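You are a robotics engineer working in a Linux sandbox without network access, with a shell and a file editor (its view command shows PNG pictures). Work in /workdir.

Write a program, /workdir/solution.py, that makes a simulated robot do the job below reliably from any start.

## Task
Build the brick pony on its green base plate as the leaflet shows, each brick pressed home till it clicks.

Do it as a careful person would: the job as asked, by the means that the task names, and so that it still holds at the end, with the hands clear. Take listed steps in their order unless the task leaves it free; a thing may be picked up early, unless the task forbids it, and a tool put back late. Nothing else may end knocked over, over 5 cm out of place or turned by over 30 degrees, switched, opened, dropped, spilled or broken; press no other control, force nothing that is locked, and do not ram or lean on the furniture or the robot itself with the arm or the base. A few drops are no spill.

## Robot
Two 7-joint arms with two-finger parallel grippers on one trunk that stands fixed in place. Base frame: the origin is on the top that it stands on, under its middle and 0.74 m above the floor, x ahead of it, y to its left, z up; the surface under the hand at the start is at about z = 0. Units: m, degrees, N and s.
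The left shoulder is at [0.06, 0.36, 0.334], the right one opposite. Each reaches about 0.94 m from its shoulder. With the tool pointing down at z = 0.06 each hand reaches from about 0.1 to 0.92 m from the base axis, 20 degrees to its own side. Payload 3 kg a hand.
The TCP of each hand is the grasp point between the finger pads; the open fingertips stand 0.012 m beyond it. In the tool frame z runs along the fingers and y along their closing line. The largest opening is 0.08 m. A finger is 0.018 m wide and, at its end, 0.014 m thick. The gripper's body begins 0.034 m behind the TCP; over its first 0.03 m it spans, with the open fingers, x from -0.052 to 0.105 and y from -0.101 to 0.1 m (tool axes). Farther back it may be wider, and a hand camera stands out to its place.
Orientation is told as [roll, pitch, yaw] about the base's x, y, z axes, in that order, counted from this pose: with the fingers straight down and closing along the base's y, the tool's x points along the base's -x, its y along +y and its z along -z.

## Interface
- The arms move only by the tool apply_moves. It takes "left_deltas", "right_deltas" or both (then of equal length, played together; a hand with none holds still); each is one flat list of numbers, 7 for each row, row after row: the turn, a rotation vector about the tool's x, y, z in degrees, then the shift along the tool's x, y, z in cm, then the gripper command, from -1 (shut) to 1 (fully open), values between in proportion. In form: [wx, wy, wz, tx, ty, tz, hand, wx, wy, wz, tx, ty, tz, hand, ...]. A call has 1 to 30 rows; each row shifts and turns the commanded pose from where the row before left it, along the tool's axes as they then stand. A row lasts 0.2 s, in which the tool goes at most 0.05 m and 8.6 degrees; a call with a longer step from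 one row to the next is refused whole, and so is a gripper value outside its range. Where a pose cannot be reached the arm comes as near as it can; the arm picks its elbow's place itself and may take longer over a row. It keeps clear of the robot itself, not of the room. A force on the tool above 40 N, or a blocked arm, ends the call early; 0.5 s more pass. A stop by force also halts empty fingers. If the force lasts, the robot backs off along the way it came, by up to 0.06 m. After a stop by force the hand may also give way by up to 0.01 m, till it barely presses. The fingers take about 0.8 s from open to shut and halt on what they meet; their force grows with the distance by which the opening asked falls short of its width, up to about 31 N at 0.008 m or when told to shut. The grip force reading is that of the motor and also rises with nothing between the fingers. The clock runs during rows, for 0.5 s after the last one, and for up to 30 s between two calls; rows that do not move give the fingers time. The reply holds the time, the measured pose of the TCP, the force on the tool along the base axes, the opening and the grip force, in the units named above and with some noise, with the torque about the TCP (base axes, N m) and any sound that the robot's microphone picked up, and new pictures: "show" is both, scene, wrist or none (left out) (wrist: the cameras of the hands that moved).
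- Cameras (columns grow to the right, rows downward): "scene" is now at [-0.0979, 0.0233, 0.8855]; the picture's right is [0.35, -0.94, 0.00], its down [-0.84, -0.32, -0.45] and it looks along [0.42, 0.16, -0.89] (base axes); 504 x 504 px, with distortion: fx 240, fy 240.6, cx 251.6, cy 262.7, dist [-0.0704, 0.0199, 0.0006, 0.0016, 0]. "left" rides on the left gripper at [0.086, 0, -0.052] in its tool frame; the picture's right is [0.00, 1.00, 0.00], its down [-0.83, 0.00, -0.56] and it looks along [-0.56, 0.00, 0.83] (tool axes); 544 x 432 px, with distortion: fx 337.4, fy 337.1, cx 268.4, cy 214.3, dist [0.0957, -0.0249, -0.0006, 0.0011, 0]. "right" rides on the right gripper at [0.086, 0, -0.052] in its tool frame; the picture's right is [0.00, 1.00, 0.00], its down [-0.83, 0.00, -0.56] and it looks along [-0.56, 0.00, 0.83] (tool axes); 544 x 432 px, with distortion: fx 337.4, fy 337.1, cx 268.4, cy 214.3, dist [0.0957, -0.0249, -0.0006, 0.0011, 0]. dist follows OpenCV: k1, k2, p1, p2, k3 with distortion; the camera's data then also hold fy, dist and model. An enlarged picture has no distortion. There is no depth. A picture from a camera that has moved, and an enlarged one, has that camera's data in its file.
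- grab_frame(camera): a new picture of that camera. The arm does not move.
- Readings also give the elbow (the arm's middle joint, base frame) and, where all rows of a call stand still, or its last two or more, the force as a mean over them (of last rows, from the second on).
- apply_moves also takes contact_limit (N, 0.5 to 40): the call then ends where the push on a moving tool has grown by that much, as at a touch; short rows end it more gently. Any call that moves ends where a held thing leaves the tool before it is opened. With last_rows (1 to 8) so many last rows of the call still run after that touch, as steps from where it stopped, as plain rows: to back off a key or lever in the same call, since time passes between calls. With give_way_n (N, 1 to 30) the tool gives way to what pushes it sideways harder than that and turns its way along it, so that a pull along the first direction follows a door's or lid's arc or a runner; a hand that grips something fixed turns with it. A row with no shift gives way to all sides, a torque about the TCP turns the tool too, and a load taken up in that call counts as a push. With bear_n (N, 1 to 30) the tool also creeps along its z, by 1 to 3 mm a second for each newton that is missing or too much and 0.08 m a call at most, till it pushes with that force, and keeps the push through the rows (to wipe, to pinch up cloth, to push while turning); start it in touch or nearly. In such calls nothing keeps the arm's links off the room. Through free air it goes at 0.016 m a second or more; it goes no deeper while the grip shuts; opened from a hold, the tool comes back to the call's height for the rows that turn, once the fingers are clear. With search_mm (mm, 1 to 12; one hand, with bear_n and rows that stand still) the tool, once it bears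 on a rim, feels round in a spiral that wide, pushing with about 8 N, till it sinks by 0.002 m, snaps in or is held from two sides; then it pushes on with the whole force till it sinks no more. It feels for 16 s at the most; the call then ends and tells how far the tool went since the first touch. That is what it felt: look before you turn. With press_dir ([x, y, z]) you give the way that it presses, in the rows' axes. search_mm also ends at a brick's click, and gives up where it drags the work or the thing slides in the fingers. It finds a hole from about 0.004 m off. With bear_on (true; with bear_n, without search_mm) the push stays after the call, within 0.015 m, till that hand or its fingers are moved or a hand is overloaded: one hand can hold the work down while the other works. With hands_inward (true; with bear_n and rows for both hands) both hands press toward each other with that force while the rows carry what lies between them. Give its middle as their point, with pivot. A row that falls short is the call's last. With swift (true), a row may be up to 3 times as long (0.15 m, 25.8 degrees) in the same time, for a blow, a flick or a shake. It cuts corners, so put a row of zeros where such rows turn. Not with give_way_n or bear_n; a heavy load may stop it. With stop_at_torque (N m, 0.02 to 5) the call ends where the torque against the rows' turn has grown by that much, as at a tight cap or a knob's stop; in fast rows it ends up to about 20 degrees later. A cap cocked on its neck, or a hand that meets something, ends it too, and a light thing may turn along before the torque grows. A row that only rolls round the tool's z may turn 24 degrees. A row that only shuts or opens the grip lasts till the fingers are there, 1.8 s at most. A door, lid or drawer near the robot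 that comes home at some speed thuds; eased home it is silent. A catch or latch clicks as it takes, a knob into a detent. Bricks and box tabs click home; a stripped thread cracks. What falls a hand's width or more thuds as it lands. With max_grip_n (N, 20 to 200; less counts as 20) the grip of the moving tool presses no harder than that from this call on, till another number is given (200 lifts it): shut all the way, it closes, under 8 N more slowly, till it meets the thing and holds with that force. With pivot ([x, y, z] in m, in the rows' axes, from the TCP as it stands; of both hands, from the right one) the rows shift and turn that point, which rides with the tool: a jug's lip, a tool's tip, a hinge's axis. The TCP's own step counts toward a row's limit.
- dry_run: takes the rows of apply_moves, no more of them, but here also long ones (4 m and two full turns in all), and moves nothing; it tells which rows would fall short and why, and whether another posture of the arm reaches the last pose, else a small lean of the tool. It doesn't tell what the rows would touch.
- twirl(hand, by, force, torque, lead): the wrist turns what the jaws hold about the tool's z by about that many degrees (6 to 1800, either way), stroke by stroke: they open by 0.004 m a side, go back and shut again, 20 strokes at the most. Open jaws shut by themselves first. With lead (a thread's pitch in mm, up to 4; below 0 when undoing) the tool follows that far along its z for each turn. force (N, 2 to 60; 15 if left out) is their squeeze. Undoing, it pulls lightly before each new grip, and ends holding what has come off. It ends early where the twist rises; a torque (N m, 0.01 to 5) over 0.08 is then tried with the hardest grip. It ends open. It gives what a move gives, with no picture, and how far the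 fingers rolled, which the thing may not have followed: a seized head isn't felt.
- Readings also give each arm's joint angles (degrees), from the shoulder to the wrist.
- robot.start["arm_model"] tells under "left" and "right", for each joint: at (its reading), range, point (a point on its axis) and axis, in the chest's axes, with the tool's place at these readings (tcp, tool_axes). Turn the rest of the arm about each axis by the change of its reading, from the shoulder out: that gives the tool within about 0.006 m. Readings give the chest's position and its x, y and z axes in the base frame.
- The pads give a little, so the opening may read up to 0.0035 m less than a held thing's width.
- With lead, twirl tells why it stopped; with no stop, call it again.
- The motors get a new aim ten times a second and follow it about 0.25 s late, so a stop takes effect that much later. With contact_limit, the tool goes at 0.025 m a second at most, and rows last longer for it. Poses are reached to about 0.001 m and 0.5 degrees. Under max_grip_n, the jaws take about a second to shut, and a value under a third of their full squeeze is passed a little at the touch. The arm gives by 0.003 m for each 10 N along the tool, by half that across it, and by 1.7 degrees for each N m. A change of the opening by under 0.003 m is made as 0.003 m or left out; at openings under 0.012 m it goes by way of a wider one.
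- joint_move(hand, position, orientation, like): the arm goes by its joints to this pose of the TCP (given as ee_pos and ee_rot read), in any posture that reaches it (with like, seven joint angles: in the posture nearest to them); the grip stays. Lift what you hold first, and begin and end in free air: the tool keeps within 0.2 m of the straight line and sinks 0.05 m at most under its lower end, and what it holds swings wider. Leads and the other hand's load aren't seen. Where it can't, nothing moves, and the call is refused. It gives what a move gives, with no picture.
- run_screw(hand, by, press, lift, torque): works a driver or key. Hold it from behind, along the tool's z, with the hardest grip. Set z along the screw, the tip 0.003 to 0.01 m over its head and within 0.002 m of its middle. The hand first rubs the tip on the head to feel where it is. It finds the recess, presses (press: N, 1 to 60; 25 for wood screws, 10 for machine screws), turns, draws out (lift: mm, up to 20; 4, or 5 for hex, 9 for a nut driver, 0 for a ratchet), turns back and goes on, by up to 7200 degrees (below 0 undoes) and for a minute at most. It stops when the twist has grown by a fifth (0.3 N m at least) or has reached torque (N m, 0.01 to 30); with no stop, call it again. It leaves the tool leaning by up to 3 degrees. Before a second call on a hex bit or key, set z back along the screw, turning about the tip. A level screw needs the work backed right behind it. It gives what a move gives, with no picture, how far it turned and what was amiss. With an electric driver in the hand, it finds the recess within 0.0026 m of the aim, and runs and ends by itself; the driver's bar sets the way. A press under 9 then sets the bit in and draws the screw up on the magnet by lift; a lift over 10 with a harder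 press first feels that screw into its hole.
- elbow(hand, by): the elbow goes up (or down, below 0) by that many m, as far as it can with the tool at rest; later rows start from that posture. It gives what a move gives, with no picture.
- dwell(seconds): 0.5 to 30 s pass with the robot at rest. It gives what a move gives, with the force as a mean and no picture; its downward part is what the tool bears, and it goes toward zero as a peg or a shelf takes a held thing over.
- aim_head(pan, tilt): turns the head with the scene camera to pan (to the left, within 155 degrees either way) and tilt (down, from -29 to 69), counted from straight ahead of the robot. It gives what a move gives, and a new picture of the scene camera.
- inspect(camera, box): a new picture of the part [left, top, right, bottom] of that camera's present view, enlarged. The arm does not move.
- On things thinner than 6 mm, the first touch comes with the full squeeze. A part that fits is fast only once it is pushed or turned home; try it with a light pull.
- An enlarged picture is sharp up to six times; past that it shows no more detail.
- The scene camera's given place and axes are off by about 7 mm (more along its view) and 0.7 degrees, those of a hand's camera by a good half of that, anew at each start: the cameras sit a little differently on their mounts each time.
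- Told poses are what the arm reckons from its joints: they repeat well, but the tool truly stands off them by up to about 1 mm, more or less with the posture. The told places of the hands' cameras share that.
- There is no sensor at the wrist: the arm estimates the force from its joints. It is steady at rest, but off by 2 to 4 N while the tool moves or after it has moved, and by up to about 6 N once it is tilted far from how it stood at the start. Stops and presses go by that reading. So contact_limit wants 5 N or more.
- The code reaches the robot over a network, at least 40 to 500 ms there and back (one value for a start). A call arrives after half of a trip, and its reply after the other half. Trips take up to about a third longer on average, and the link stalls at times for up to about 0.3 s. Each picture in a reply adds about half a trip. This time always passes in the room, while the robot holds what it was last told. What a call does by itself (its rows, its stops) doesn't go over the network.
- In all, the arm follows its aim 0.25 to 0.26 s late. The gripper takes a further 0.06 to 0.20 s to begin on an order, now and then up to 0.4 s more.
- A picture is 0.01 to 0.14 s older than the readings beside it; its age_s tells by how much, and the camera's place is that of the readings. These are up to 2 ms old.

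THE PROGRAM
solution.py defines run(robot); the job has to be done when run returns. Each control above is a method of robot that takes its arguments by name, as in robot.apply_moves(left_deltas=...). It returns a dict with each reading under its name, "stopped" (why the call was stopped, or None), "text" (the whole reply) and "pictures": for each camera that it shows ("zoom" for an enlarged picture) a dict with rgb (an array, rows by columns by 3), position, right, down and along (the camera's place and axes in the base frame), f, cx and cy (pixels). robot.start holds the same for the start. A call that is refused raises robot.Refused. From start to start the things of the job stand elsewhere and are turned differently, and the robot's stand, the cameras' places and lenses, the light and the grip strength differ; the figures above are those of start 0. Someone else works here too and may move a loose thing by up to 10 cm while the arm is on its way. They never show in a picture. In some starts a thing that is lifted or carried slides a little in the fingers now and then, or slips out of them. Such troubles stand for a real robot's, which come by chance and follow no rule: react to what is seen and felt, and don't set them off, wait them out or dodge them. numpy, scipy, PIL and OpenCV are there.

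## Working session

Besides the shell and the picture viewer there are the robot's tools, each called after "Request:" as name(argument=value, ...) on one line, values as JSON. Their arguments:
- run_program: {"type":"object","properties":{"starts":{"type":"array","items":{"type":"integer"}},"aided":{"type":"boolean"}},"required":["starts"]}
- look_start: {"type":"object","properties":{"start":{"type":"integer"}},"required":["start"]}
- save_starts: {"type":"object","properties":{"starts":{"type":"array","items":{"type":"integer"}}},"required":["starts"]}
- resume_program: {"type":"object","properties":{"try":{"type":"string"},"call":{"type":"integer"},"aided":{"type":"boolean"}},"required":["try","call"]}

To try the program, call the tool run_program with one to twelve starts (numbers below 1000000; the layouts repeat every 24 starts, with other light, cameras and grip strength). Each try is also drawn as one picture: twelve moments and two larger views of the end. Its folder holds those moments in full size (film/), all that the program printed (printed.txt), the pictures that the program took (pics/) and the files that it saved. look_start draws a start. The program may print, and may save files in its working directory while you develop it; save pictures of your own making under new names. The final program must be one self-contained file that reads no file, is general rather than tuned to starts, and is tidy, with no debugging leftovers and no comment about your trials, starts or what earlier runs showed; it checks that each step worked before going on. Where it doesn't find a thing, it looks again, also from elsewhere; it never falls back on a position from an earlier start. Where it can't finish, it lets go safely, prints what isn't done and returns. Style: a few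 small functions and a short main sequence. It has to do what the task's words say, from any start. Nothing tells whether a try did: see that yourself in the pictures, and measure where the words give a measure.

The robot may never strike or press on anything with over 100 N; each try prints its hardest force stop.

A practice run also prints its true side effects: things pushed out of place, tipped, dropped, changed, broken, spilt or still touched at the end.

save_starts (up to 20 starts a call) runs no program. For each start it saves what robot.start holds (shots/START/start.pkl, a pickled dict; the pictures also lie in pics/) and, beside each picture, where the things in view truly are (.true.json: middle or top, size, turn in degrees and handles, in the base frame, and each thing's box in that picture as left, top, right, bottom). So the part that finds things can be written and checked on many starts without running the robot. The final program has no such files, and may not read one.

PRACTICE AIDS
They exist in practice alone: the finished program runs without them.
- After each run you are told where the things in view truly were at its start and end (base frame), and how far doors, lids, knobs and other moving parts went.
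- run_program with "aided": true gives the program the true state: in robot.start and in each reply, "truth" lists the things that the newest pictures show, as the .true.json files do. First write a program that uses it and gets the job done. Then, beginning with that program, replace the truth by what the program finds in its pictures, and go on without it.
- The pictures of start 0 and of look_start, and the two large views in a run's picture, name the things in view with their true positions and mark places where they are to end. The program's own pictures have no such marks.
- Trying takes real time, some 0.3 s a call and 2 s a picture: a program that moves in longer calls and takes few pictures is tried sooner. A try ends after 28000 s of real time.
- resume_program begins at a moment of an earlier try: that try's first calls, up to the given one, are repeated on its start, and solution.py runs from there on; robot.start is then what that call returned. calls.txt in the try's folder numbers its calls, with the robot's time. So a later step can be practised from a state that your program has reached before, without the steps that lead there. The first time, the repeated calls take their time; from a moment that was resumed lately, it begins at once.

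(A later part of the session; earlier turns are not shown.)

View /workdir/v/show.png

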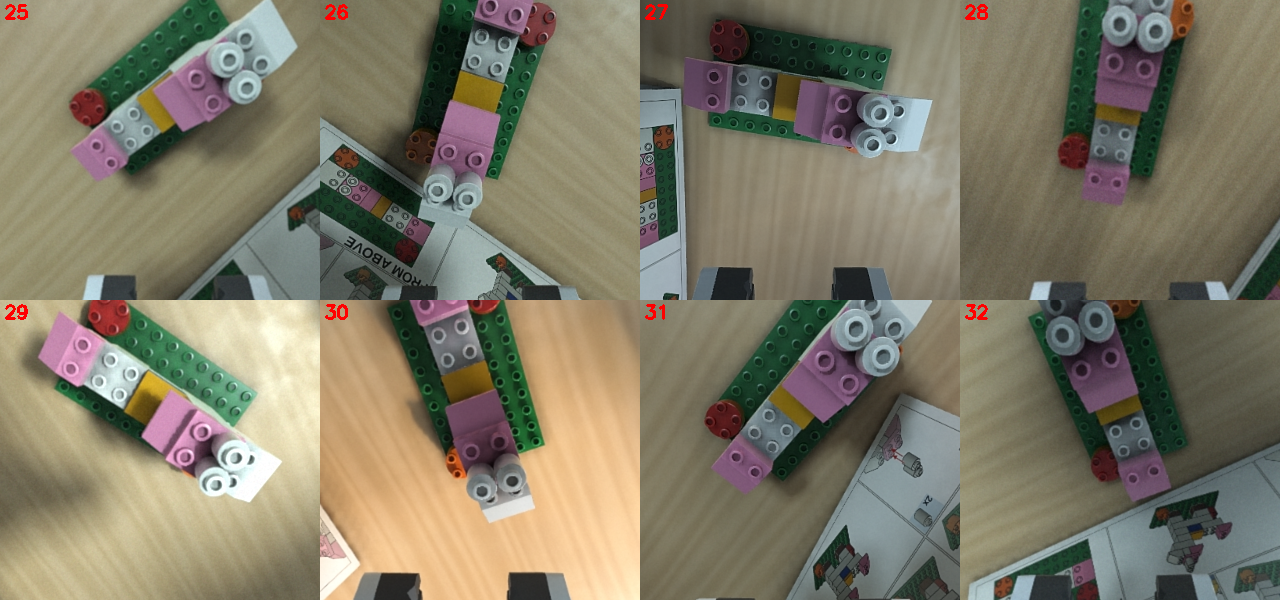

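```bash
cd /workdir && ls && wc -l p_*.py && cat p_task.py
```

```text
a.txt
b.txt
build.sh
dbg.py
det.pkl
e1.py
e2.py
e3.py
e4.py
e5.py
ed.py
exp_common.py
fake.py
finger.pkl
kin.py
last.py
layouts.pkl
leaf.pkl
maps.py
mot.py
old19
old20
old22
old23
oracle.pkl
p_arm.py
p_bench.py
p_debug.py
p_find.py
p_leaf.py
p_look.py
p_plan.py
p_task.py
p_vision.py
pics
rect.py
runs
shots
show.py
sol_a.py
solution.py
start0
t1.py
t10.py
t11.py
t12.py
t13.py
t14.py
t15.py
t16.py
t17.py
t18.py
t19.py
t2.py
t20.py
t21.py
t22.py
t23.py
t24.py
t25.py
t26.py
t27.py
t28.py
t29.py
t3.py
t30.py
t31.py
t32.py
t33.py
t34.py
t35.py
t4.py
t5.py
t6.py
t7.py
t8.py
t9.py
tools.py
v
  151 p_arm.py
  151 p_bench.py
   15 p_debug.py
  129 p_find.py
   34 p_leaf.py
  192 p_look.py
  100 p_plan.py
  495 p_task.py
  292 p_vision.py
 1559 total


# ---------------------------------------------------------------- taking and setting down

# Hold is the pose of the hand from the piece; held is the pose of the piece in the hand, once the jaws have squared it.
Take = namedtuple("Take", "cost arm piece pose hold held joints opening")
# How far a hand may lean, and how far it then grips towards a piece's end.
GRIPS = [(0, 0), (15, 0), (28, 0), (38, 0), (-28, 0), (-28, -0.5), *itertools.product((46, 51, 56), (0, 0.5, 1))]


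def grip_height(shape):
    return 0.018 if SHAPES[shape].height == BRICK else 0.0126


def lowest(lean):
    """How far a leaning hand reaches below its grasp point."""
    return -apply(pose(pitch=lean), [(-0.009, 0, -0.012), (0.009, 0, -0.012), (0.053, 0, 0.045), (-0.11, 0, 0.054)])[:, 2].min()


def holds(step):
    """The poses of the hand, from the piece, in which its fingers find room where the piece goes."""
    yaws = {"peg": (90, 270), "round": range(0, 360, 30)}.get(step.shape, (0, 180))
    return np.array([pose((step.hold, 0, grip_height(step.shape)), yaw) for yaw in yaws])


def width(shape, hold):
    return np.ptp(apply(inv(hold), MODELS[shape].points)[:, 1])


def penalty(bench, arm, hand):
    """The cost of a pose of the hand that has led to trouble before, or that has the wrist behind the robot's post."""
    behind = 30 * max(0, -backed(hand, 0.2)[0, 3]) + 10 * (backed(hand, 0.2)[0, 3] < 0 > arm.sign * hand[1, 3])
    return behind + 10 * sum(other is arm and abs(hand - tried).max() < 0.03 for other, tried in bench.failed)


def direct_takes(bench, step, piece, things):
    """The ways to take a piece so that the same grip can press it into its place."""
    takes, opening = [], width(step.shape, holds(step)[0]) + 0.012
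    for arm in bench.arms if piece.rest == 0 else ():
        puts = bench.plate @ step.slot @ holds(step)
        put, put_joints = bench.reach(arm, puts, back=(0.035, 0))
        ways = [(T, i) for T in alike(piece) for i in np.flatnonzero(put > 0)]
        if ways:
            hands = np.array([T @ holds(step)[i] for T, i in ways])
            for (T, i), hand, slack, joints in zip(ways, hands, *bench.reach(arm, hands, things, opening)):
                if slack > 0.003 and not penalty(bench, arm, hand):
                    cost = norm(joints - put_joints[i]) + 0.5 * norm(joints - arm.joints) + 2 * arm.parked
                    cost += penalty(bench, arm, puts[i]) - 400 * min(slack, put[i], 0.01)
                    takes.append(Take(cost, arm, piece, T, holds(step)[i], inv(holds(step)[i]), joints, opening))
    return takes


def uprightness(shape, T):
    """1 for a piece that stands. The longest one cannot be gripped by its ends, and gets off its side only by way of an end."""
    return round(T[2, 2] - 0.6 * abs(T[2, 1]) * (shape == "2x6"), 1)


def release(piece):
    """The pose of the hand in which to let go of a held piece over the origin: one that has tumbled is tipped towards upright."""
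    rest = RESTS[piece.shape][piece.rest].pose
    up = (rest @ inv(piece.pose))[2]
    now, turn = np.degrees(np.arctan2(-up[0], up[2])), 78 if abs(uprightness(piece.shape, rest)) < 0.5 else 90
    leans = [now] + [lean for lean in (now + turn, now - turn) if -35 < lean < 64]
    lean = max(leans, key=lambda lean: uprightness(piece.shape, pose(pitch=lean) @ piece.pose))
    points = apply(pose(pitch=lean) @ piece.pose, MODELS[piece.shape].points)
    return pose(np.r_[-points.mean(0)[:2], max(lowest(lean), -points[:, 2].min())], 0, lean)


def loose_holds(piece):
    """The ways to grip a piece at all (leaning, askew or by its end), each as cost, hold and held."""
    shape, (rest, model, _) = SHAPES[piece.shape], RESTS[piece.shape][piece.rest]
    top, slope = model.points[:, 2].max(), shape.form == "slope" and piece.rest == 0
    for (lean, end), yaw in itertools.product(GRIPS, range(0, 360, 15)):
        period = 180 if slope or (shape.form == "round" and piece.rest > 1) else 90
        askew = 0 if shape.form == "round" and piece.rest < 2 else (yaw + period / 2) % period - period / 2
        height = max(lowest(lean) + 0.0006, top - 0.012 if piece.rest else grip_height(piece.shape))
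        if abs(askew) <= 30 and (height < 0.016 or top > 0.012):
            along = end * (0.015 if np.ptp(apply(pose(yaw=askew - yaw), model.points)[:, 0]) > 0.028 else 0.004)
            hold, square = (inv(rest) @ pose((-0.004 * slope, 0, height), turn) @ pose((along, 0, 0), 0, lean) for turn in (yaw, yaw - askew))
            left = release(replace(piece, pose=inv(square))) @ inv(square)
            if room(placed(hold[None], HAND), [solid(piece.shape, np.eye(4))])[0] > 0.001:
                fall = apply(left, MODELS[piece.shape].points)[:, 2].min()
                yield abs(lean) / 15 + abs(askew) / 10 + abs(end) + 200 * fall - 12 * uprightness(piece.shape, left), hold, inv(square)


def loose_takes(bench, piece, things):
    takes, ways = [], defaultdict(list)
    for cost, hold, held in loose_holds(piece):
        ways[round(width(piece.shape, hold) + 0.014, 2)].append((cost, hold, held))
    for (opening, some), arm in itertools.product(ways.items(), bench.arms):
        hands = np.array([piece.pose @ hold for _, hold, _ in some])
        for (cost, hold, held), hand, slack, joints in zip(some, hands, *bench.reach(arm, hands, things, opening)):
            if slack > 0 and opening <= 0.08:
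                cost += penalty(bench, arm, hand) - 400 * min(slack, 0.01)
                takes.append(Take(cost, arm, piece, piece.pose, hold, held, joints, opening))
    return takes


def best(takes):
    return min(takes, key=lambda take: take.cost)


def colour_of(view, shape, T):
    """The colour of a piece, among those that its shape comes in. Glare can make any of them look white."""
    seen = colour_map(view)[outline(view, shape, T) & ~blind_parts(view)]
    shares = {colour: np.mean(seen == colour) / (4 if colour == "white" else 1) for colour in KINDS if shape in KINDS[colour]}
    log("colours", {k: round(float(v), 2) for k, v in shares.items()})
    return max(shares, key=shares.get)


def pick(bench, take):
    _, arm, piece, T, hold, held, joints, opening = take
    log("pick", piece.colour, piece.shape, piece.rest, arm.side, mm(T @ hold), "hold", mm(hold))
    bench.failed.append((arm, T @ hold))
    arm.opening = opening
    bench.travel(arm, backed(T @ hold), joints)
    view, (rest, model, yaws) = arm.look(), RESTS[piece.shape][piece.rest]
    T, shown = track(view, model, [T @ inv(rest)], 0.012, range(-9, 10, 3) if len(yaws) > 1 else (0,))
    log("piece", T is not None and mm(rest @ inv(take.pose) @ T), "%.2f" % shown)
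    if shown < (0.48 if piece.rest else 0.58):
        bench.loose.remove(piece)
        raise Trouble(f"the {piece.colour} piece is not where it was")
    colour, piece.pose, piece.colour = piece.colour, T @ rest, colour_of(view, piece.shape, T @ rest)
    hand = piece.pose @ hold
    if colour != piece.colour or not arm.can_follow([hand]):
        raise Trouble(f"the {piece.colour} piece has to be taken another way")
    arm.move(backed(hand, 0.03), hand)
    arm.grip(0)
    log("grip", arm.gap, mm(inv(hand) @ arm.pose), arm.force)
    bench.loose.remove(piece)
    if not 0.003 < arm.gap < opening - 0.005:
        raise Trouble(f"the fingers missed the {colour} piece")
    arm.load = replace(piece, pose=pose((inv(arm.pose) @ hand)[:3, 3] * [1, 0, 1]) @ held)
    bench.failed.pop()
    arm.move(backed(arm.pose), stride=0.02)


def free_spots(bench, things):
    """Places on the table, the roomiest first."""
    spots = np.array([(x, y, 0.01) for x in np.arange(0.18, 0.47, 0.02) for y in np.arange(-0.34, 0.35, 0.02)])
    free = room(np.c_[spots, np.zeros(len(spots))][:, None], things + bench.upright + FIXTURES)
    order = np.argsort(0.1 * norm(spots - [0.33, 0, 0], axis=1) - np.minimum(free, 0.07))
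    return spots[order[free[order] > 0.035]] * [1, 1, 0]


def parking_for(bench, arm, piece, things):
    """Where the hand can put down a held piece, if possible so that it can go straight to its place from there."""
    step = next(step for step in STEPS[len(bench.done):] + STEPS if kind(step) == kind(piece))
    spots = free_spots(bench, things)
    for some, margin in ((spots[:120:2], 0.006), (spots, 0.002)):
        hands = np.array([pose(spot, arm.bearing(spot) + turn) for spot in some for turn in (0, 35, -35, 70, -70)]) @ release(piece)
        slack, joints = bench.reach(arm, hands, things, width(piece.shape, inv(piece.pose)) + 0.016)
        good = [i for i in np.flatnonzero(slack > margin) if not penalty(bench, arm, hands[i])
                and room(corners(piece.shape, hands[i] @ piece.pose)[None], things)[0] > 0.012 + margin]
        if good:
            i = next((i for i in good[:60] if direct_takes(bench, step, replace(piece, pose=hands[i] @ piece.pose), things)), good[0])
            return hands[i], joints[i]
    raise Trouble("there is no room to set a piece down")


def set_down(bench, arm, avoid=()):
    piece = arm.load
    hand, joints = parking_for(bench, arm, piece, bench.things(steps=STEPS) + list(avoid))
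    log("set down", mm(hand), "piece", mm(hand @ piece.pose))
    bench.failed.append((arm, hand))
    bench.travel(arm, backed(hand), joints)
    arm.send(arm.rows([hand]) + [STILL], contact_limit=12)
    short = norm((arm.pose - hand)[:3, 3])
    if short > 0.025:
        raise Trouble("the piece did not come down on the table")
    bench.failed.pop()
    arm.load = None
    arm.grip(arm.gap + 0.012)
    arm.move(backed(arm.pose), stride=0.02)
    if piece.rest or short > 0.004:
        return find_strays(bench, hand[:3, 3])
    bench.loose.append(replace(piece, pose=level(hand @ piece.pose)))


def relay(bench, pieces, avoid=()):
    """Bring one of these pieces to a free spot from where it can be taken properly, or first a neighbour in the way."""
    near = sorted(bench.loose, key=lambda other: norm((other.pose - pieces[0].pose)[:3, 3]))
    for group in (pieces, near[1:2], near[2:3]):
        takes = [take for piece in group for take in loose_takes(bench, piece, bench.things(piece))]
        if takes:
            take = best(takes)
            pick(bench, take)
            return set_down(bench, take.arm, avoid)
    raise Trouble(f"the {pieces[0].colour} piece is out of reach")


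# ---------------------------------------------------------------- making room

def workable(bench, plate):
    """For each arm and each step still to do, whether that arm can press the piece home with the plate there."""
    puts = [plate @ step.slot @ holds(step) for step in STEPS[len(bench.done):]]
    firsts = np.cumsum([0] + [len(each) for each in puts[:-1]])
    return np.array([np.maximum.reduceat(bench.reach(arm, np.concatenate(puts), back=(0.035, 0))[0], firsts) > 0.005
                     for arm in bench.arms])


def pushes(bench, shift, things):
    """The ways in which a hand can press on the bare plate and slide it by that much, as (cost, arm, pose, posture)."""
    ways = list(itertools.product((0, 15, 28, 38, 46), range(0, 360, 20), (0, -0.03, 0.03)))
    hands = np.array([bench.plate @ pose((x, 0, FLAT + STUD_H + lowest(lean) + 0.002), yaw, lean) for lean, yaw, x in ways])
    for arm in bench.arms:
        slack, joints = bench.reach(arm, hands, things)
        for part in (0.2, 0.4, 0.6, 0.8, 1):
            good = slack > 0.003
            if good.any():
                there, posture = bench.reach(arm, pose(part * shift) @ hands[good], things)
                slack[good] = np.where(abs(posture - joints[good])[:, 6] < 2, np.minimum(slack[good], there), -1)
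        for (lean, _, x), hand, posture, gap in zip(ways, hands, joints, slack):
            if gap > 0.003:
                yield lean / 15 + 30 * abs(x) + penalty(bench, arm, hand) - 200 * min(gap, 0.015), arm, hand, posture


def bear(arm, rows, force):
    """Follow these rows while pushing straight down with that force."""
    arm.send(rows, bear_n=force, press_dir=(-arm.pose[2, :3] * TO_TOOL).tolist())


def slide_plate(bench, arm, hand, joints, shift):
    log("slide", arm.side, mm(hand), shift)
    bench.failed.append((arm, hand))
    arm.opening = 0.04
    bench.travel(arm, backed(hand), joints)
    arm.move(hand)
    bear(arm, [STILL] * 5, 10)
    start, bench.plate_known = arm.pose, False
    log("bearing", mm(start), arm.force)
    bear(arm, arm.rows([pose(shift) @ start], 0.01), 10)
    log("slid", mm(arm.pose), arm.force)
    bench.plate = pose((arm.pose - start)[:3, 3] * [1, 1, 0]) @ bench.plate
    arm.shift(np.array([0, 0, 0.02]))
    find_plate(bench, hand[:3, 3], bench.arms)


def place_plate(bench):
    """If the plate lies where some piece cannot be pressed home, clear a lane and slide it out. True once it lies well."""
    if workable(bench, bench.plate).any(0).all():
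        return True
    lanes = []
    for x, y in itertools.product(np.arange(0.2, 0.43, 0.03), np.arange(-0.24, 0.25, 0.03)):
        shift = np.r_[x, y, 0] - bench.plate[:3, 3]
        path = np.array([pose(part * shift) @ bench.plate for part in np.linspace(0, 1, 16)])
        gaps = room(placed(path, corners("base", np.eye(4))), FIXTURES + bench.upright)
        if gaps.min() > min(0.01, gaps[0] - 0.002):
            lane = [solid("base", T) for T in path[1:]]
            blocking = [piece for piece in bench.loose if room(corners(piece.shape, piece.pose)[None], lane)[0] < 0.012]
            lanes.append((len(blocking) + 10 * norm(shift), shift, lane, blocking))
    for _, shift, lane, blocking in sorted(lanes, key=lambda each: each[0]):
        if workable(bench, pose(shift) @ bench.plate).all():
            ways = list(pushes(bench, shift, [solid(piece.shape, piece.pose) for piece in bench.loose if piece not in blocking]))
            if ways and blocking:
                log("lane", shift, [(p.colour, p.shape) for p in blocking])
                return relay(bench, blocking, lane)
            if ways:
                return slide_plate(bench, *min(ways, key=lambda way: way[0])[1:], shift)
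    raise Trouble("the plate cannot be brought within reach")


def clear_round_plate(bench):
    """Move a piece that the growing pony would shut in. True once there is none."""
    for piece in bench.loose:
        before = max((i for i, step in enumerate(STEPS) if kind(step) == kind(piece)), default=0)
        if before and norm((piece.pose - bench.plate)[:3, 3]) < 0.2:
            later = bench.things(piece, STEPS[:before])
            if not direct_takes(bench, STEPS[before], piece, later) and not loose_takes(bench, piece, later):
                if loose_takes(bench, piece, bench.things(piece)):
                    return relay(bench, [piece])
    return True


# ---------------------------------------------------------------- building

IN_HAND = np.array([1, 1, 1, 0.005, 0.005, 0.03])
SWUNG = np.array([1, 1, 1, 0.005, 0.1, 0.03])
ON_PONY = np.array([1, 1, 1e-4, 0.002, 0.002, 0.003])
# Where to aim, in turn, round the measured seat (hand axes).
AIMS = 0.0006 * np.array([(0, 0, 0), (0, 0, 0), (0, 1, 0), (0, -1, 0), (1, 0, 0), (-1, 0, 0), (0, 0, 0)])


def sight_held(arm, view):
    """Measure the held piece, which may have slid or swung in the fingers."""
    model, turns = MODELS[arm.load.shape], (0,) if arm.load.shape == "peg" else range(-4, 5, 2)
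    slid, swung = ([arm.pose @ pose((0, 0, -0.002 * down), 0, swing) @ arm.load.pose
                    for swing in swings for down in (0, 1, -1, 2, 3, 4)] for swings in ((0,), (5, -5, 12, -12)))
    T, shown = track(view, model, slid, 0.003, turns, IN_HAND)
    if shown < 0.66:
        other, better = track(view, model, swung, 0.004, turns, SWUNG if abs(arm.load.pose[0, 0]) > 0.7 else SWUNG[[0, 1, 2, 4, 3, 5]])
        log("swung?", other is not None and mm(inv(arm.pose) @ other @ inv(arm.load.pose)), "%.2f %.2f" % (better, shown))
        T, shown = (other, better) if better > shown + 0.1 else (T, shown)
    log("held", T is not None and mm(inv(arm.pose) @ T @ inv(arm.load.pose)), "%.2f" % shown)
    if shown < (0.4 if arm.load.shape == "peg" else 0.5):
        raise Trouble("the piece has slid too far in the fingers")
    arm.load.pose = inv(arm.pose) @ T


def sight_seat(bench, arm, view, step, lifts=(0,)):
    """The pose that the held piece is to take, from the bricks round its place, and whether the pony hangs from it."""
    pony, held = bench.pony(), MODELS[arm.load.shape].solids @ inv(arm.pose @ arm.load.pose)
    plate, shown = track(view, pony, [raised(bench.plate, lift) for lift in lifts], 0.005, (-1, 0, 1), NEARLY_FLAT, held)
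    if shown < 0.55:
        log("plate", plate is not None and mm(inv(bench.plate) @ plate), "%.2f" % shown)
        bench.plate_known = False
        raise Trouble("the pony is not where it was")
    near = moved(pony, inv(step.slot))
    seat, close = track(view, part_of(near, norm(near.points, axis=1) < 0.045), [plate @ step.slot], 0.003, (0,), ON_PONY, held)
    log("plate", mm(inv(bench.plate) @ plate), "%.2f" % shown, "near", seat is not None and mm(inv(plate @ step.slot) @ seat)[[0, 1, 5]], "%.2f" % close)
    seat, bench.plate = seat if close > 0.5 else plate @ step.slot, level(plate)
    hangs = len(lifts) > 1 and seat[2, 3] - step.slot[2, 3] > 0.0025
    return bench.plate @ step.slot if hangs else seat, hangs


def line_up(arm, goal):
    """Bring the held piece as near to a pose as the arm's finest steps allow; gives what remains."""
    for tries_left in (3, 2, 1, 0):
        piece = arm.pose @ arm.load.pose
        miss, turn = (goal - piece)[:3, 3], yaw_of(inv(piece) @ goal) * (arm.load.shape != "peg")
        if not tries_left or abs(miss).max() < 0.0006 and abs(turn) < 0.35:
            log("  miss", 3 - tries_left, miss * 1000, "%.2f" % turn, mm(inv(goal) @ piece)[3:5], arm.force)
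            return miss
        arm.shift(miss.round(3), round(2 * turn) / 2)


def press(bench, arm, seat, limit):
    """Set the held piece on its studs and push, with that force at most, till it clicks. Gives how high it then stands."""
    miss = line_up(arm, raised(seat, STUD_H + 0.002))
    push, at_rest = np.r_[(miss[:2] / 0.7).round(3), -0.004], arm.force[2]
    for _ in range(16):
        stopped = arm.shift(push)["stopped"]
        height = (inv(seat) @ arm.pose @ arm.load.pose)[2, 3]
        spare = min(limit + at_rest + 4 * (height < 0.0018), 35) - arm.force[2]
        log("  push", mm(inv(seat) @ arm.pose @ arm.load.pose), arm.force)
        if stopped or spare < 0 or height < -0.003 or bench.unclicked() < 0 and height < 0.0015:
            break
        push = np.array([0, 0, -0.002 if spare > 8 else -0.001])
    return height


def aside(step, distance):
    """A shift of a step's piece, away from the piece before it."""
    towards = inv(step.slot) @ STEPS[STEPS.index(step) - 1].slot
    return pose(-distance * np.sign(towards[:3, 3].round(3)) * [1, 1, 0] * (abs(towards[2, 3]) < 0.001))


def seat_piece(bench, arm, step):
    """Try round the step's place, a little harder each time, till the held piece has clicked or sticks there."""
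    view, clicks = arm.look(), bench.sounds["click"]
    sight_held(arm, view)
    seat, _ = sight_seat(bench, arm, view, step)
    way = [raised(seat @ aside(step, 0.002), height) for height in (0.028, STUD_H + 0.003)]
    for attempt in range(len(AIMS) + 1):
        arm.move(*np.array([raised(seat, STUD_H + 0.003)] if attempt else way) @ inv(arm.load.pose))
        seat, hangs = sight_seat(bench, arm, arm.look(), step, (0, 0.003, 0.006) if attempt else (0,))
        if hangs:
            return press(bench, arm, seat, step.force + 8)
        if attempt < len(AIMS):
            height = press(bench, arm, pose(arm.pose[:3, :3] @ AIMS[attempt]) @ seat, step.force * 1.04 ** attempt)
            if height < 0.0015 and bench.sounds["click"] > clicks:
                return
            arm.shift(np.array([0, 0, max(0, arm.force[2] - 2) * 0.0003]))
            if abs(height - STUD_H) < 0.0012:
                sight = (arm.camera - arm.load.pose)[:3, 3]
                arm.load.pose = pose(sight * (STUD_H - height) / sight[2]) @ arm.load.pose
    raise Trouble("the piece did not click")


def mount(bench, arm, step):
    bench.failed.append((arm, bench.plate @ step.slot @ inv(arm.load.pose)))
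    bench.travel(arm, raised(bench.plate @ step.slot @ aside(step, 0.002), 0.032) @ inv(arm.load.pose))
    seat_piece(bench, arm, step)
    bench.failed.pop()
    bench.done.append(step)
    arm.load = None
    arm.shift(np.array([0, 0, max(0, arm.force[2] - 4) * 0.0003]))
    log("seen", bench.unclicked(), arm.force)
    arm.grip(arm.gap + 0.01)
    arm.move(raised(arm.pose, 0.04), stride=0.02)


def build(bench, step):
    """Fetch a step's piece and press it home, or bring it nearer if that needs another grip. True once it is on."""
    if step in bench.done:
        return True
    log("=== step", len(bench.done), step.colour, step.shape)
    pieces = [piece for piece in bench.loose if kind(piece) == kind(step)]
    if not pieces:
        raise Trouble(f"no {step.colour} {step.shape} is to be seen")
    note_leaflet(bench, scene_picture(bench), bench.leaflet)
    pieces = [piece for piece in pieces if piece.score > 0.4 * max(other.score for other in pieces)]
    takes = [take for piece in pieces for take in direct_takes(bench, step, piece, bench.things(piece))]
    if not takes:
        return relay(bench, pieces)
    take = best(takes)
    pick(bench, take)
    mount(bench, take.arm, step)
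    return True


def press_again(bench, step):
    """Press with shut fingers on whatever stands over a step's piece."""
    x, y, _ = spot = apply(step.slot, (step.hold, 0, 0))
    points = bench.pony().points
    top = points[(abs(points - spot)[:, :2] < (0.009, 0.014)).all(1), 2].max() + 0.005
    hands = np.array([bench.plate @ pose((x, y, top + lowest(lean)), yaw, lean) for lean in (0, -12, 12) for yaw in (0, 180)])
    ways = [(i // 2 + 2 * arm.parked + penalty(bench, arm, hands[i]), arm, hands[i], joints) for arm in bench.arms
            for i, (slack, joints) in enumerate(zip(*bench.reach(arm, hands, bench.things(), 0, (0.03, 0)))) if slack > 0]
    log("again", STEPS.index(step), len(ways), bench.unclicked())
    if ways:
        _, arm, hand, joints = min(ways, key=lambda way: way[0])
        arm.opening = 0
        bench.travel(arm, backed(hand, 0.03), joints)
        arm.move(hand)
        bear(arm, [STILL] * 10, step.force)
        log("borne", mm(inv(hand) @ arm.pose), arm.force, bench.unclicked())
        arm.shift(np.array([0, 0, 0.015]))
        arm.move(raised(hand, 0.035))


def mend(bench):
    """If a joint has been heard to pop, press on the last piece and on each leg till it clicks again."""
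    for step in bench.done[-1:] + [leg for leg in LEGS if leg in bench.done]:
        if bench.unclicked() > 0:
            press_again(bench, step)
    return True


def check_pony(bench):
    mend(bench)
    if bench.unclicked() > 0:
        print("Not done: a joint has not clicked")
    if not any(note_plate(bench, view) for view in itertools.islice(close_looks(bench, bench.plate[:3, 3], 0.26), 2)):
        print("Not done: the pony does not look as the leaflet shows it")
    return True


def recover(bench):
    """Back off, put down what is still held, and find what has gone missing."""
    arm = min(bench.arms, key=lambda arm: arm.parked)
    near = arm.pose[:3, 3]
    arm.send([STILL] * 3)
    if not arm.load:
        arm.grip(arm.gap + 0.012)
    arm.send(arm.rows([backed(arm.pose, 0.04 * (near[2] < 0.22))], 0.02) + [STILL])
    arm.look()  #DBG
    if arm.load and not bench.plate_known:
        find_plate(bench, near, [arm])
    if arm.load:
        set_down(bench, arm)
    if bench.plate is not None:
        find_strays(bench, near)
        find_plate(bench, near, bench.arms)


def persist(bench, job, *arguments):
    """Go on with a job till it is done, recovering from what goes wrong on the way."""
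    trouble, troubles = None, 0
    for _ in range(20):
        try:
            if trouble:
                recover(bench)
            if job(bench, *arguments):
                return
            trouble = None
        except Trouble as error:
            log("TROUBLE", error)
            trouble, troubles = error, troubles + 1
            if troubles == 5: raise  #DBG
            if troubles == 8:
                raise
    raise Trouble("the pieces could not be brought into a good position")


def run(robot):
    bench = Bench(robot)
    BENCH.append(bench)  #DBG
    try:
        persist(bench, survey)
        persist(bench, place_plate)
        persist(bench, clear_round_plate)
        for step in STEPS:
            persist(bench, build, step)
            persist(bench, mend)
        persist(bench, check_pony)
    except Trouble as trouble:
        print(f"Not done: the last {len(STEPS) - len(bench.done)} pieces, because {trouble}")
    for arm in bench.arms:
        with contextlib.suppress(Trouble):
            if arm.load:
                set_down(bench, arm)
            if not arm.parked:
                bench.park(arm)
    print("done", len(bench.done), bench.unclicked(), "." * 1200)  #DBG
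```

```bash
cd /workdir && cat p_arm.py p_plan.py
```

```text
# ---------------------------------------------------------------- the arms
# A hand's frame is the one its readings tell: z runs up the fingers, y across them, and the camera rides at -x.

TO_TOOL = np.array([-1, 1, -1])
STILL = [0.0] * 6


class Trouble(Exception):
    """Something did not go as planned; the step is planned anew."""


def row(change):
    return [*np.degrees(change[3:]) * TO_TOOL, *change[:3] * 100 * TO_TOOL]


class Chain:
    """The kinematics of one arm, for many postures at once."""

    def __init__(self, start, side):
        model = start["arm_model"][side]
        axes, chest = np.array(start["chest axes"]), np.array(start["chest position"])
        self.zero, self.limits = np.radians(model["at"]), np.radians(model["range"]).T
        self.points, self.axes = model["point"] @ axes + chest, model["axis"] @ axes
        self.hand = pose(model["tcp"] @ axes + chest)
        self.hand[:3, :3] = Rotation.from_matrix((model["tool_axes"] @ axes).T * TO_TOOL).as_matrix()

    def forward(self, joints):
        """The hand's poses, and a point on each joint's axis with that axis."""
        R, shift, points, axes = np.eye(3)[None], np.zeros((len(joints), 3)), [], []
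        for point, axis, turn in zip(self.points, self.axes, (joints - self.zero).T[..., None, None]):
            points.append(R @ point + shift)
            cross = np.cross(np.eye(3), axis / norm(axis))
            R = R @ (np.eye(3) + np.sin(turn) * cross + (1 - np.cos(turn)) * (cross @ cross))
            axes.append(R @ axis)
            shift = points[-1] - R @ point
        hands = np.tile(np.eye(4), (len(joints), 1, 1))
        hands[:, :3, :3], hands[:, :3, 3] = R, shift
        return hands @ self.hand, np.stack(points, 1), np.stack(axes, 1)

    def solve(self, goals, joints, rounds=20):
        """Postures near these that bring the hand to the goals, and by how much each misses."""
        for _ in range(rounds):
            hands, points, axes = self.forward(joints)
            turn = np.cross(hands[:, :3, :3], goals[..., :3, :3], axis=-2).sum(-1) / 2
            miss = np.c_[goals[..., :3, 3] - hands[:, :3, 3], 0.3 * turn]
            J = np.concatenate([np.cross(axes, hands[:, None, :3, 3] - points), 0.3 * axes], 2)
            step = (J @ np.linalg.solve(J.transpose(0, 2, 1) @ J + 1e-4 * np.eye(6), miss[..., None]))[..., 0]
            joints = np.clip(joints + step / np.maximum(1, abs(step).max(1, keepdims=True) / 0.4),
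                             self.limits[0] + 0.08, self.limits[1] - 0.08)
        return joints, abs(hands - goals).max((1, 2))


class Arm:
    def __init__(self, robot, side, sounds):
        self.robot, self.side, self.sounds, self.chain = robot, side, sounds, Chain(robot.start, side)
        self.sign = 1 if side == "left" else -1
        self.read(robot.start)
        self.opening, self.load, self.parked, self.way_back = self.gap, None, False, []
        self.camera = inv(self.pose) @ camera_of(robot.start["pictures"][side])

    def read(self, reply):
        told = {key[len(self.side) + 1:]: value for key, value in reply.items() if key.startswith(self.side)}
        self.pose, self.joints = pose(told["ee_pos"], *told["ee_rot"][::-1]), np.radians(told["joint angles"])
        self.gap, self.force = told["finger_gap"], np.array(told.get("mean force", told["force"]))
        self.t = reply["t"]  #DBG
        return self.listen(reply)

    def listen(self, reply):
        self.sounds.update(re.findall("click|pop", "".join(re.findall("heard:.*", reply["text"]))))
        if reply.get("stopped") or "heard" in reply["text"]: log("told", extra(reply))
        return reply

    def bearing(self, points):
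        """The direction from the shoulder, in degrees."""
        x, y, _ = (points - self.chain.points[0]).T
        return np.degrees(np.arctan2(y, x))

    def natural(self, hands, swing=0):
        """Rough postures for these poses of the hand, with the elbow up or swung to a side."""
        bearing = self.bearing(hands[:, :3, 3] + 0.2 * hands[:, :3, 2])
        yaw = np.degrees(np.arctan2(-hands[:, 0, 1], hands[:, 1, 1]))
        joints = np.tile([swing, 25.0, -swing, 130, 0, 30, 0], (len(hands), 1))
        joints[:, 0] -= self.sign * bearing
        joints[:, 6] = (self.sign * (yaw - bearing) + 225) % 360 - 225
        return np.radians(joints)

    def rows(self, way, stride=0.04):
        """The rows that lead from the present pose through these poses. Near the table the hand sinks slowly."""
        rows = []
        for start, goal in zip([self.pose] + list(way), way):
            change = twist(inv(start) @ goal)
            sink = (start[2, 3] - goal[2, 3]) * (goal[2, 3] < 0.24)
            count = int(np.ceil(max(1, norm(change[:3]) / stride, np.degrees(norm(change[3:])) / 8, sink / 0.009)))
            rows += [row(twist(inv(nudge(change * i / count)) @ nudge(change * (i + 1) / count))) for i in range(count)]
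        return rows

    def deltas(self, rows):
        return {self.side + "_deltas": [float(value) for each in rows for value in [*each, min(self.opening / 0.04 - 1, 1)]]}

    def send(self, rows, **options):
        for first in range(0, len(rows), 30):
            reply = self.read(self.robot.apply_moves(**self.deltas(rows[first:first + 30]), **options))
            if self.load and (self.gap < 0.003 or "left the tool" in str(reply["stopped"])):
                self.load = None
                raise Trouble("the piece has slipped out of the fingers")
            if reply["stopped"]:
                break
        return reply

    def can_follow(self, way):
        rows = [row(twist(inv(a) @ b)) for a, b in zip([self.pose] + list(way), way)]
        text = self.listen(self.robot.dry_run(**self.deltas(rows)))["text"]
        if "fall short" in text: log("dry", text[:250])
        return "fall short" not in text

    def move(self, *way, stride=0.04):
        """Go through these poses and come to rest at the last."""
        for poses in (way, way[-1:], way[-1:]):
            stopped = self.send(self.rows(poses, stride) + [STILL])["stopped"]
            miss = twist(inv(self.pose) @ way[-1])
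            if stopped:
                break
            if norm(miss[:3]) < 0.003 and norm(miss[3:]) < 0.02:
                return
            log("short", mm(inv(self.pose) @ way[-1]), self.force, np.degrees(self.joints).round())
        raise Trouble(f"the {self.side} hand did not get to its place: {stopped}")

    def shift(self, offset, turn=0.0):
        """Shift the hand's aim along the base axes and turn it about the upright, leaving its tilt alone."""
        return self.send([row(np.r_[offset @ self.pose[:3, :3], np.radians(turn) * self.pose[2, :3]]), STILL])

    def raise_elbow(self, joints):
        """Bring an elbow that has drifted to a side back up to where that posture has it."""
        wanted, actual = self.chain.forward(np.array([joints, self.joints]))[1][:, 3, 2]
        if wanted - actual > 0.008:
            before = np.degrees(self.joints), self.pose, self.t  #DBG
            self.read(self.robot.elbow(hand=self.side, by=wanted - actual))
            log("elbow", "%.3f" % (wanted - actual), before[0][:3], np.degrees(self.joints)[:3], np.degrees(joints)[:3], mm(inv(before[1]) @ self.pose)[:3], "%.1f" % (self.t - before[2]))

    def grip(self, opening):
        self.opening = opening
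        self.send([STILL])

    def look(self):
        picture, = self.listen(self.robot.grab_frame(camera=self.side))["pictures"].values()
        parts = [prism(np.array([0, sign * (self.gap / 2 + y), z]), 0.0105, half, height) @ inv(self.pose)
                 for sign in (-1, 1) for y, z, half, height in ((0.0075, -0.013, 0.0075, 0.022), (0.018, 0.005, 0.012, 0.035))]
        keep(picture, self)  #DBG
        return View(picture, self.pose @ self.camera, parts)


# ---------------------------------------------------------------- the leaflet's steps

@dataclass(eq=False)
class Step:
    colour: str
    shape: str
    slot: np.ndarray
    force: float
    hold: float


def step(colour, shape, column, row, level, studs=4, hold=0.0, turn=0):
    """Column and row are those of the piece's middle; hold shifts the grip along it, over the studs that take it."""
    return Step(colour, shape, pose(((column - 4.5) * PITCH, (row - 2.5) * PITCH, FLAT + level * BRICK), turn), 4 + 3.4 * studs, hold)


STEPS = [step("red", "round", 0.5, 4.5, 0), step("orange", "round", 8.5, 0.5, 0),
         step("brown", "2x2", 2.5, 2.5, 0), step("brown", "2x2", 6.5, 2.5, 0),
         step("white", "2x2", 2.5, 2.5, 1), step("white", "2x2", 6.5, 2.5, 1),
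         step("white", "2x6", 4.5, 2.5, 2, studs=8),
         step("white", "2x3", 2, 2.5, 3, hold=0.007), step("blue", "2x2", 4.5, 2.5, 3), step("white", "2x2", 6.5, 2.5, 3),
         step("pink", "slope", 0.5, 2.5, 4, studs=2, hold=-0.006, turn=180), step("yellow", "tile", 4.5, 2.5, 4),
         step("white", "2x2", 6.5, 2.5, 4),
         step("white", "2x3", 7, 2.5, 5, hold=-0.007),
         step("white", "1x2", 7, 2.5, 6, studs=2), step("pink", "slope", 5.5, 2.5, 6, studs=2, hold=-0.006, turn=180),
         step("white", "slope", 8.5, 2.5, 6, studs=2, hold=-0.006),
         step("pink", "plate", 6.5, 2.5, 7),
         step("white", "peg", 7, 2, 7 + 1 / 3, studs=1), step("white", "peg", 7, 3, 7 + 1 / 3, studs=1)]
LEGS = STEPS[2:4]


# ---------------------------------------------------------------- reach and clearance

def post(x, y, radius, height):
    return prism(np.array([x, y, 0]), radius, radius, height, True)


# Balls (x, y, z, radius) that cover the hand: its body, the camera, the box across from it and the flange.
HAND = np.array([(0, y, z, 0.021) for y in np.linspace(-0.083, 0.083, 7) for z in (0.054, 0.088)]
                + [(x, y, 0.038, 0.004) for x in (-0.014, 0.014) for y in np.linspace(-0.095, 0.095, 11)]
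                + [(-0.096, 0, 0.066, 0.019), (-0.06, 0, 0.083, 0.012), (0.036, 0, 0.062, 0.021)]
                + [(0.05, y, z, 0.002) for y in (-0.016, 0, 0.016) for z in (0.046, 0.078)]
                + [(0, 0, z, 0.047) for z in (0.14, 0.18, 0.22)] + [(0, y, 0.135, 0.028) for y in (-0.065, 0.075)])
FIXTURES = [post(0, 0, 0.05, 0.05), post(0, 0, 0.042, 0.13), post(0, 0, 0.022, 1.0)] + [
    solid for y in (-0.36, 0.36) for solid in (post(0.06, y, 0.06, 0.39), post(0.06, y, 0.072, 0.05),
                                               prism(np.array([-0.02, y, 0]), 0.075, 0.075, 0.1),
                                               prism(np.array([-0.015, y, 0]), 0.08, 0.095, 0.02))]
WALL = prism(np.array([1.0, 0, 0]), 0.28, 2, 2)
TABLE = prism(np.array([0, 0, -1.0]), 2, 2, 1)
# The room that the robot's controller keeps free round its own columns.
COLUMNS = [post(0.06, y, 0.1, 0.39) for y in (-0.36, 0.36)] + [post(0, 0, 0.024, 1.0)]


def fingers(opening):
    outline = [(0, -0.011), (0.007, -0.011), (0.013, -0.011), (0, 0), (0.014, 0), (0.016, 0.012), (0.025, 0.025)]
    return np.array([(x, sign * (opening / 2 + y), z, 0.001) for x in (-0.008, 0, 0.008) for sign in (-1, 1) for y, z in outline])


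def placed(hands, balls):
    centres = balls[:, :3] @ hands[:, :3, :3].transpose(0, 2, 1) + hands[:, None, :3, 3]
    return np.dstack([centres, np.tile(balls[:, 3], (len(hands), 1))])


def room(balls, solids):
    """For each set of balls, the least gap to any of the solids."""
    gaps = np.ones(balls.shape[:2])
    for planes in solids:
        gaps = np.minimum(gaps, (balls[..., :3] @ planes[:, :3].T + planes[:, 3]).max(2) - balls[..., 3])
    return gaps.min(1)


def apart(balls, others):
    gaps = norm(balls[:, :, None, :3] - others[:, None, :, :3], axis=3) - balls[:, :, None, 3] - others[:, None, :, 3]
    return gaps.min((1, 2))


def arm_balls(chain, joints):
    """Balls that cover the arm, from the shoulder (the first three) to the hand."""
    hands, points, axes = chain.forward(joints)
    shoulder, elbow, wrist = points[:, 1], points[:, 3], points[:, 5]
    centres = [shoulder + t * axes[:, 1] for t in (-0.065, 0, 0.065)] + [elbow + t * axes[:, 3] for t in (-0.055, 0.055)]
    centres += [shoulder + t * (points[:, 2] - shoulder) for t in (0.35, 0.7)]
    centres += [wrist + t * axes[:, 4] * np.sign(((elbow - wrist) * axes[:, 4]).sum(1))[:, None] for t in (0.3, 0.22, 0.14, 0.07)]
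    centres += [wrist, wrist + 0.065 * axes[:, 5], wrist - 0.065 * axes[:, 5]]
    links = np.dstack([np.stack(centres, 1), np.full((len(joints), len(centres)), 0.055)])
    return np.concatenate([links, placed(hands, HAND)], 1)


def solid(shape, T):
    """A piece with its studs as one solid."""
    form, nx, ny, height = SHAPES[shape]
    return prism(np.zeros(3), nx * PITCH / 2, ny * PITCH / 2, height + STUD_H * (form != "tile"), form == "round") @ inv(T)


def corners(shape, T):
    """Points on a piece's outline and its middle, as balls."""
    points = apply(T, np.r_[MODELS[shape].points[::4], [[0, 0, SHAPES[shape].height / 2]]])
    return np.c_[points, np.zeros(len(points))]
```

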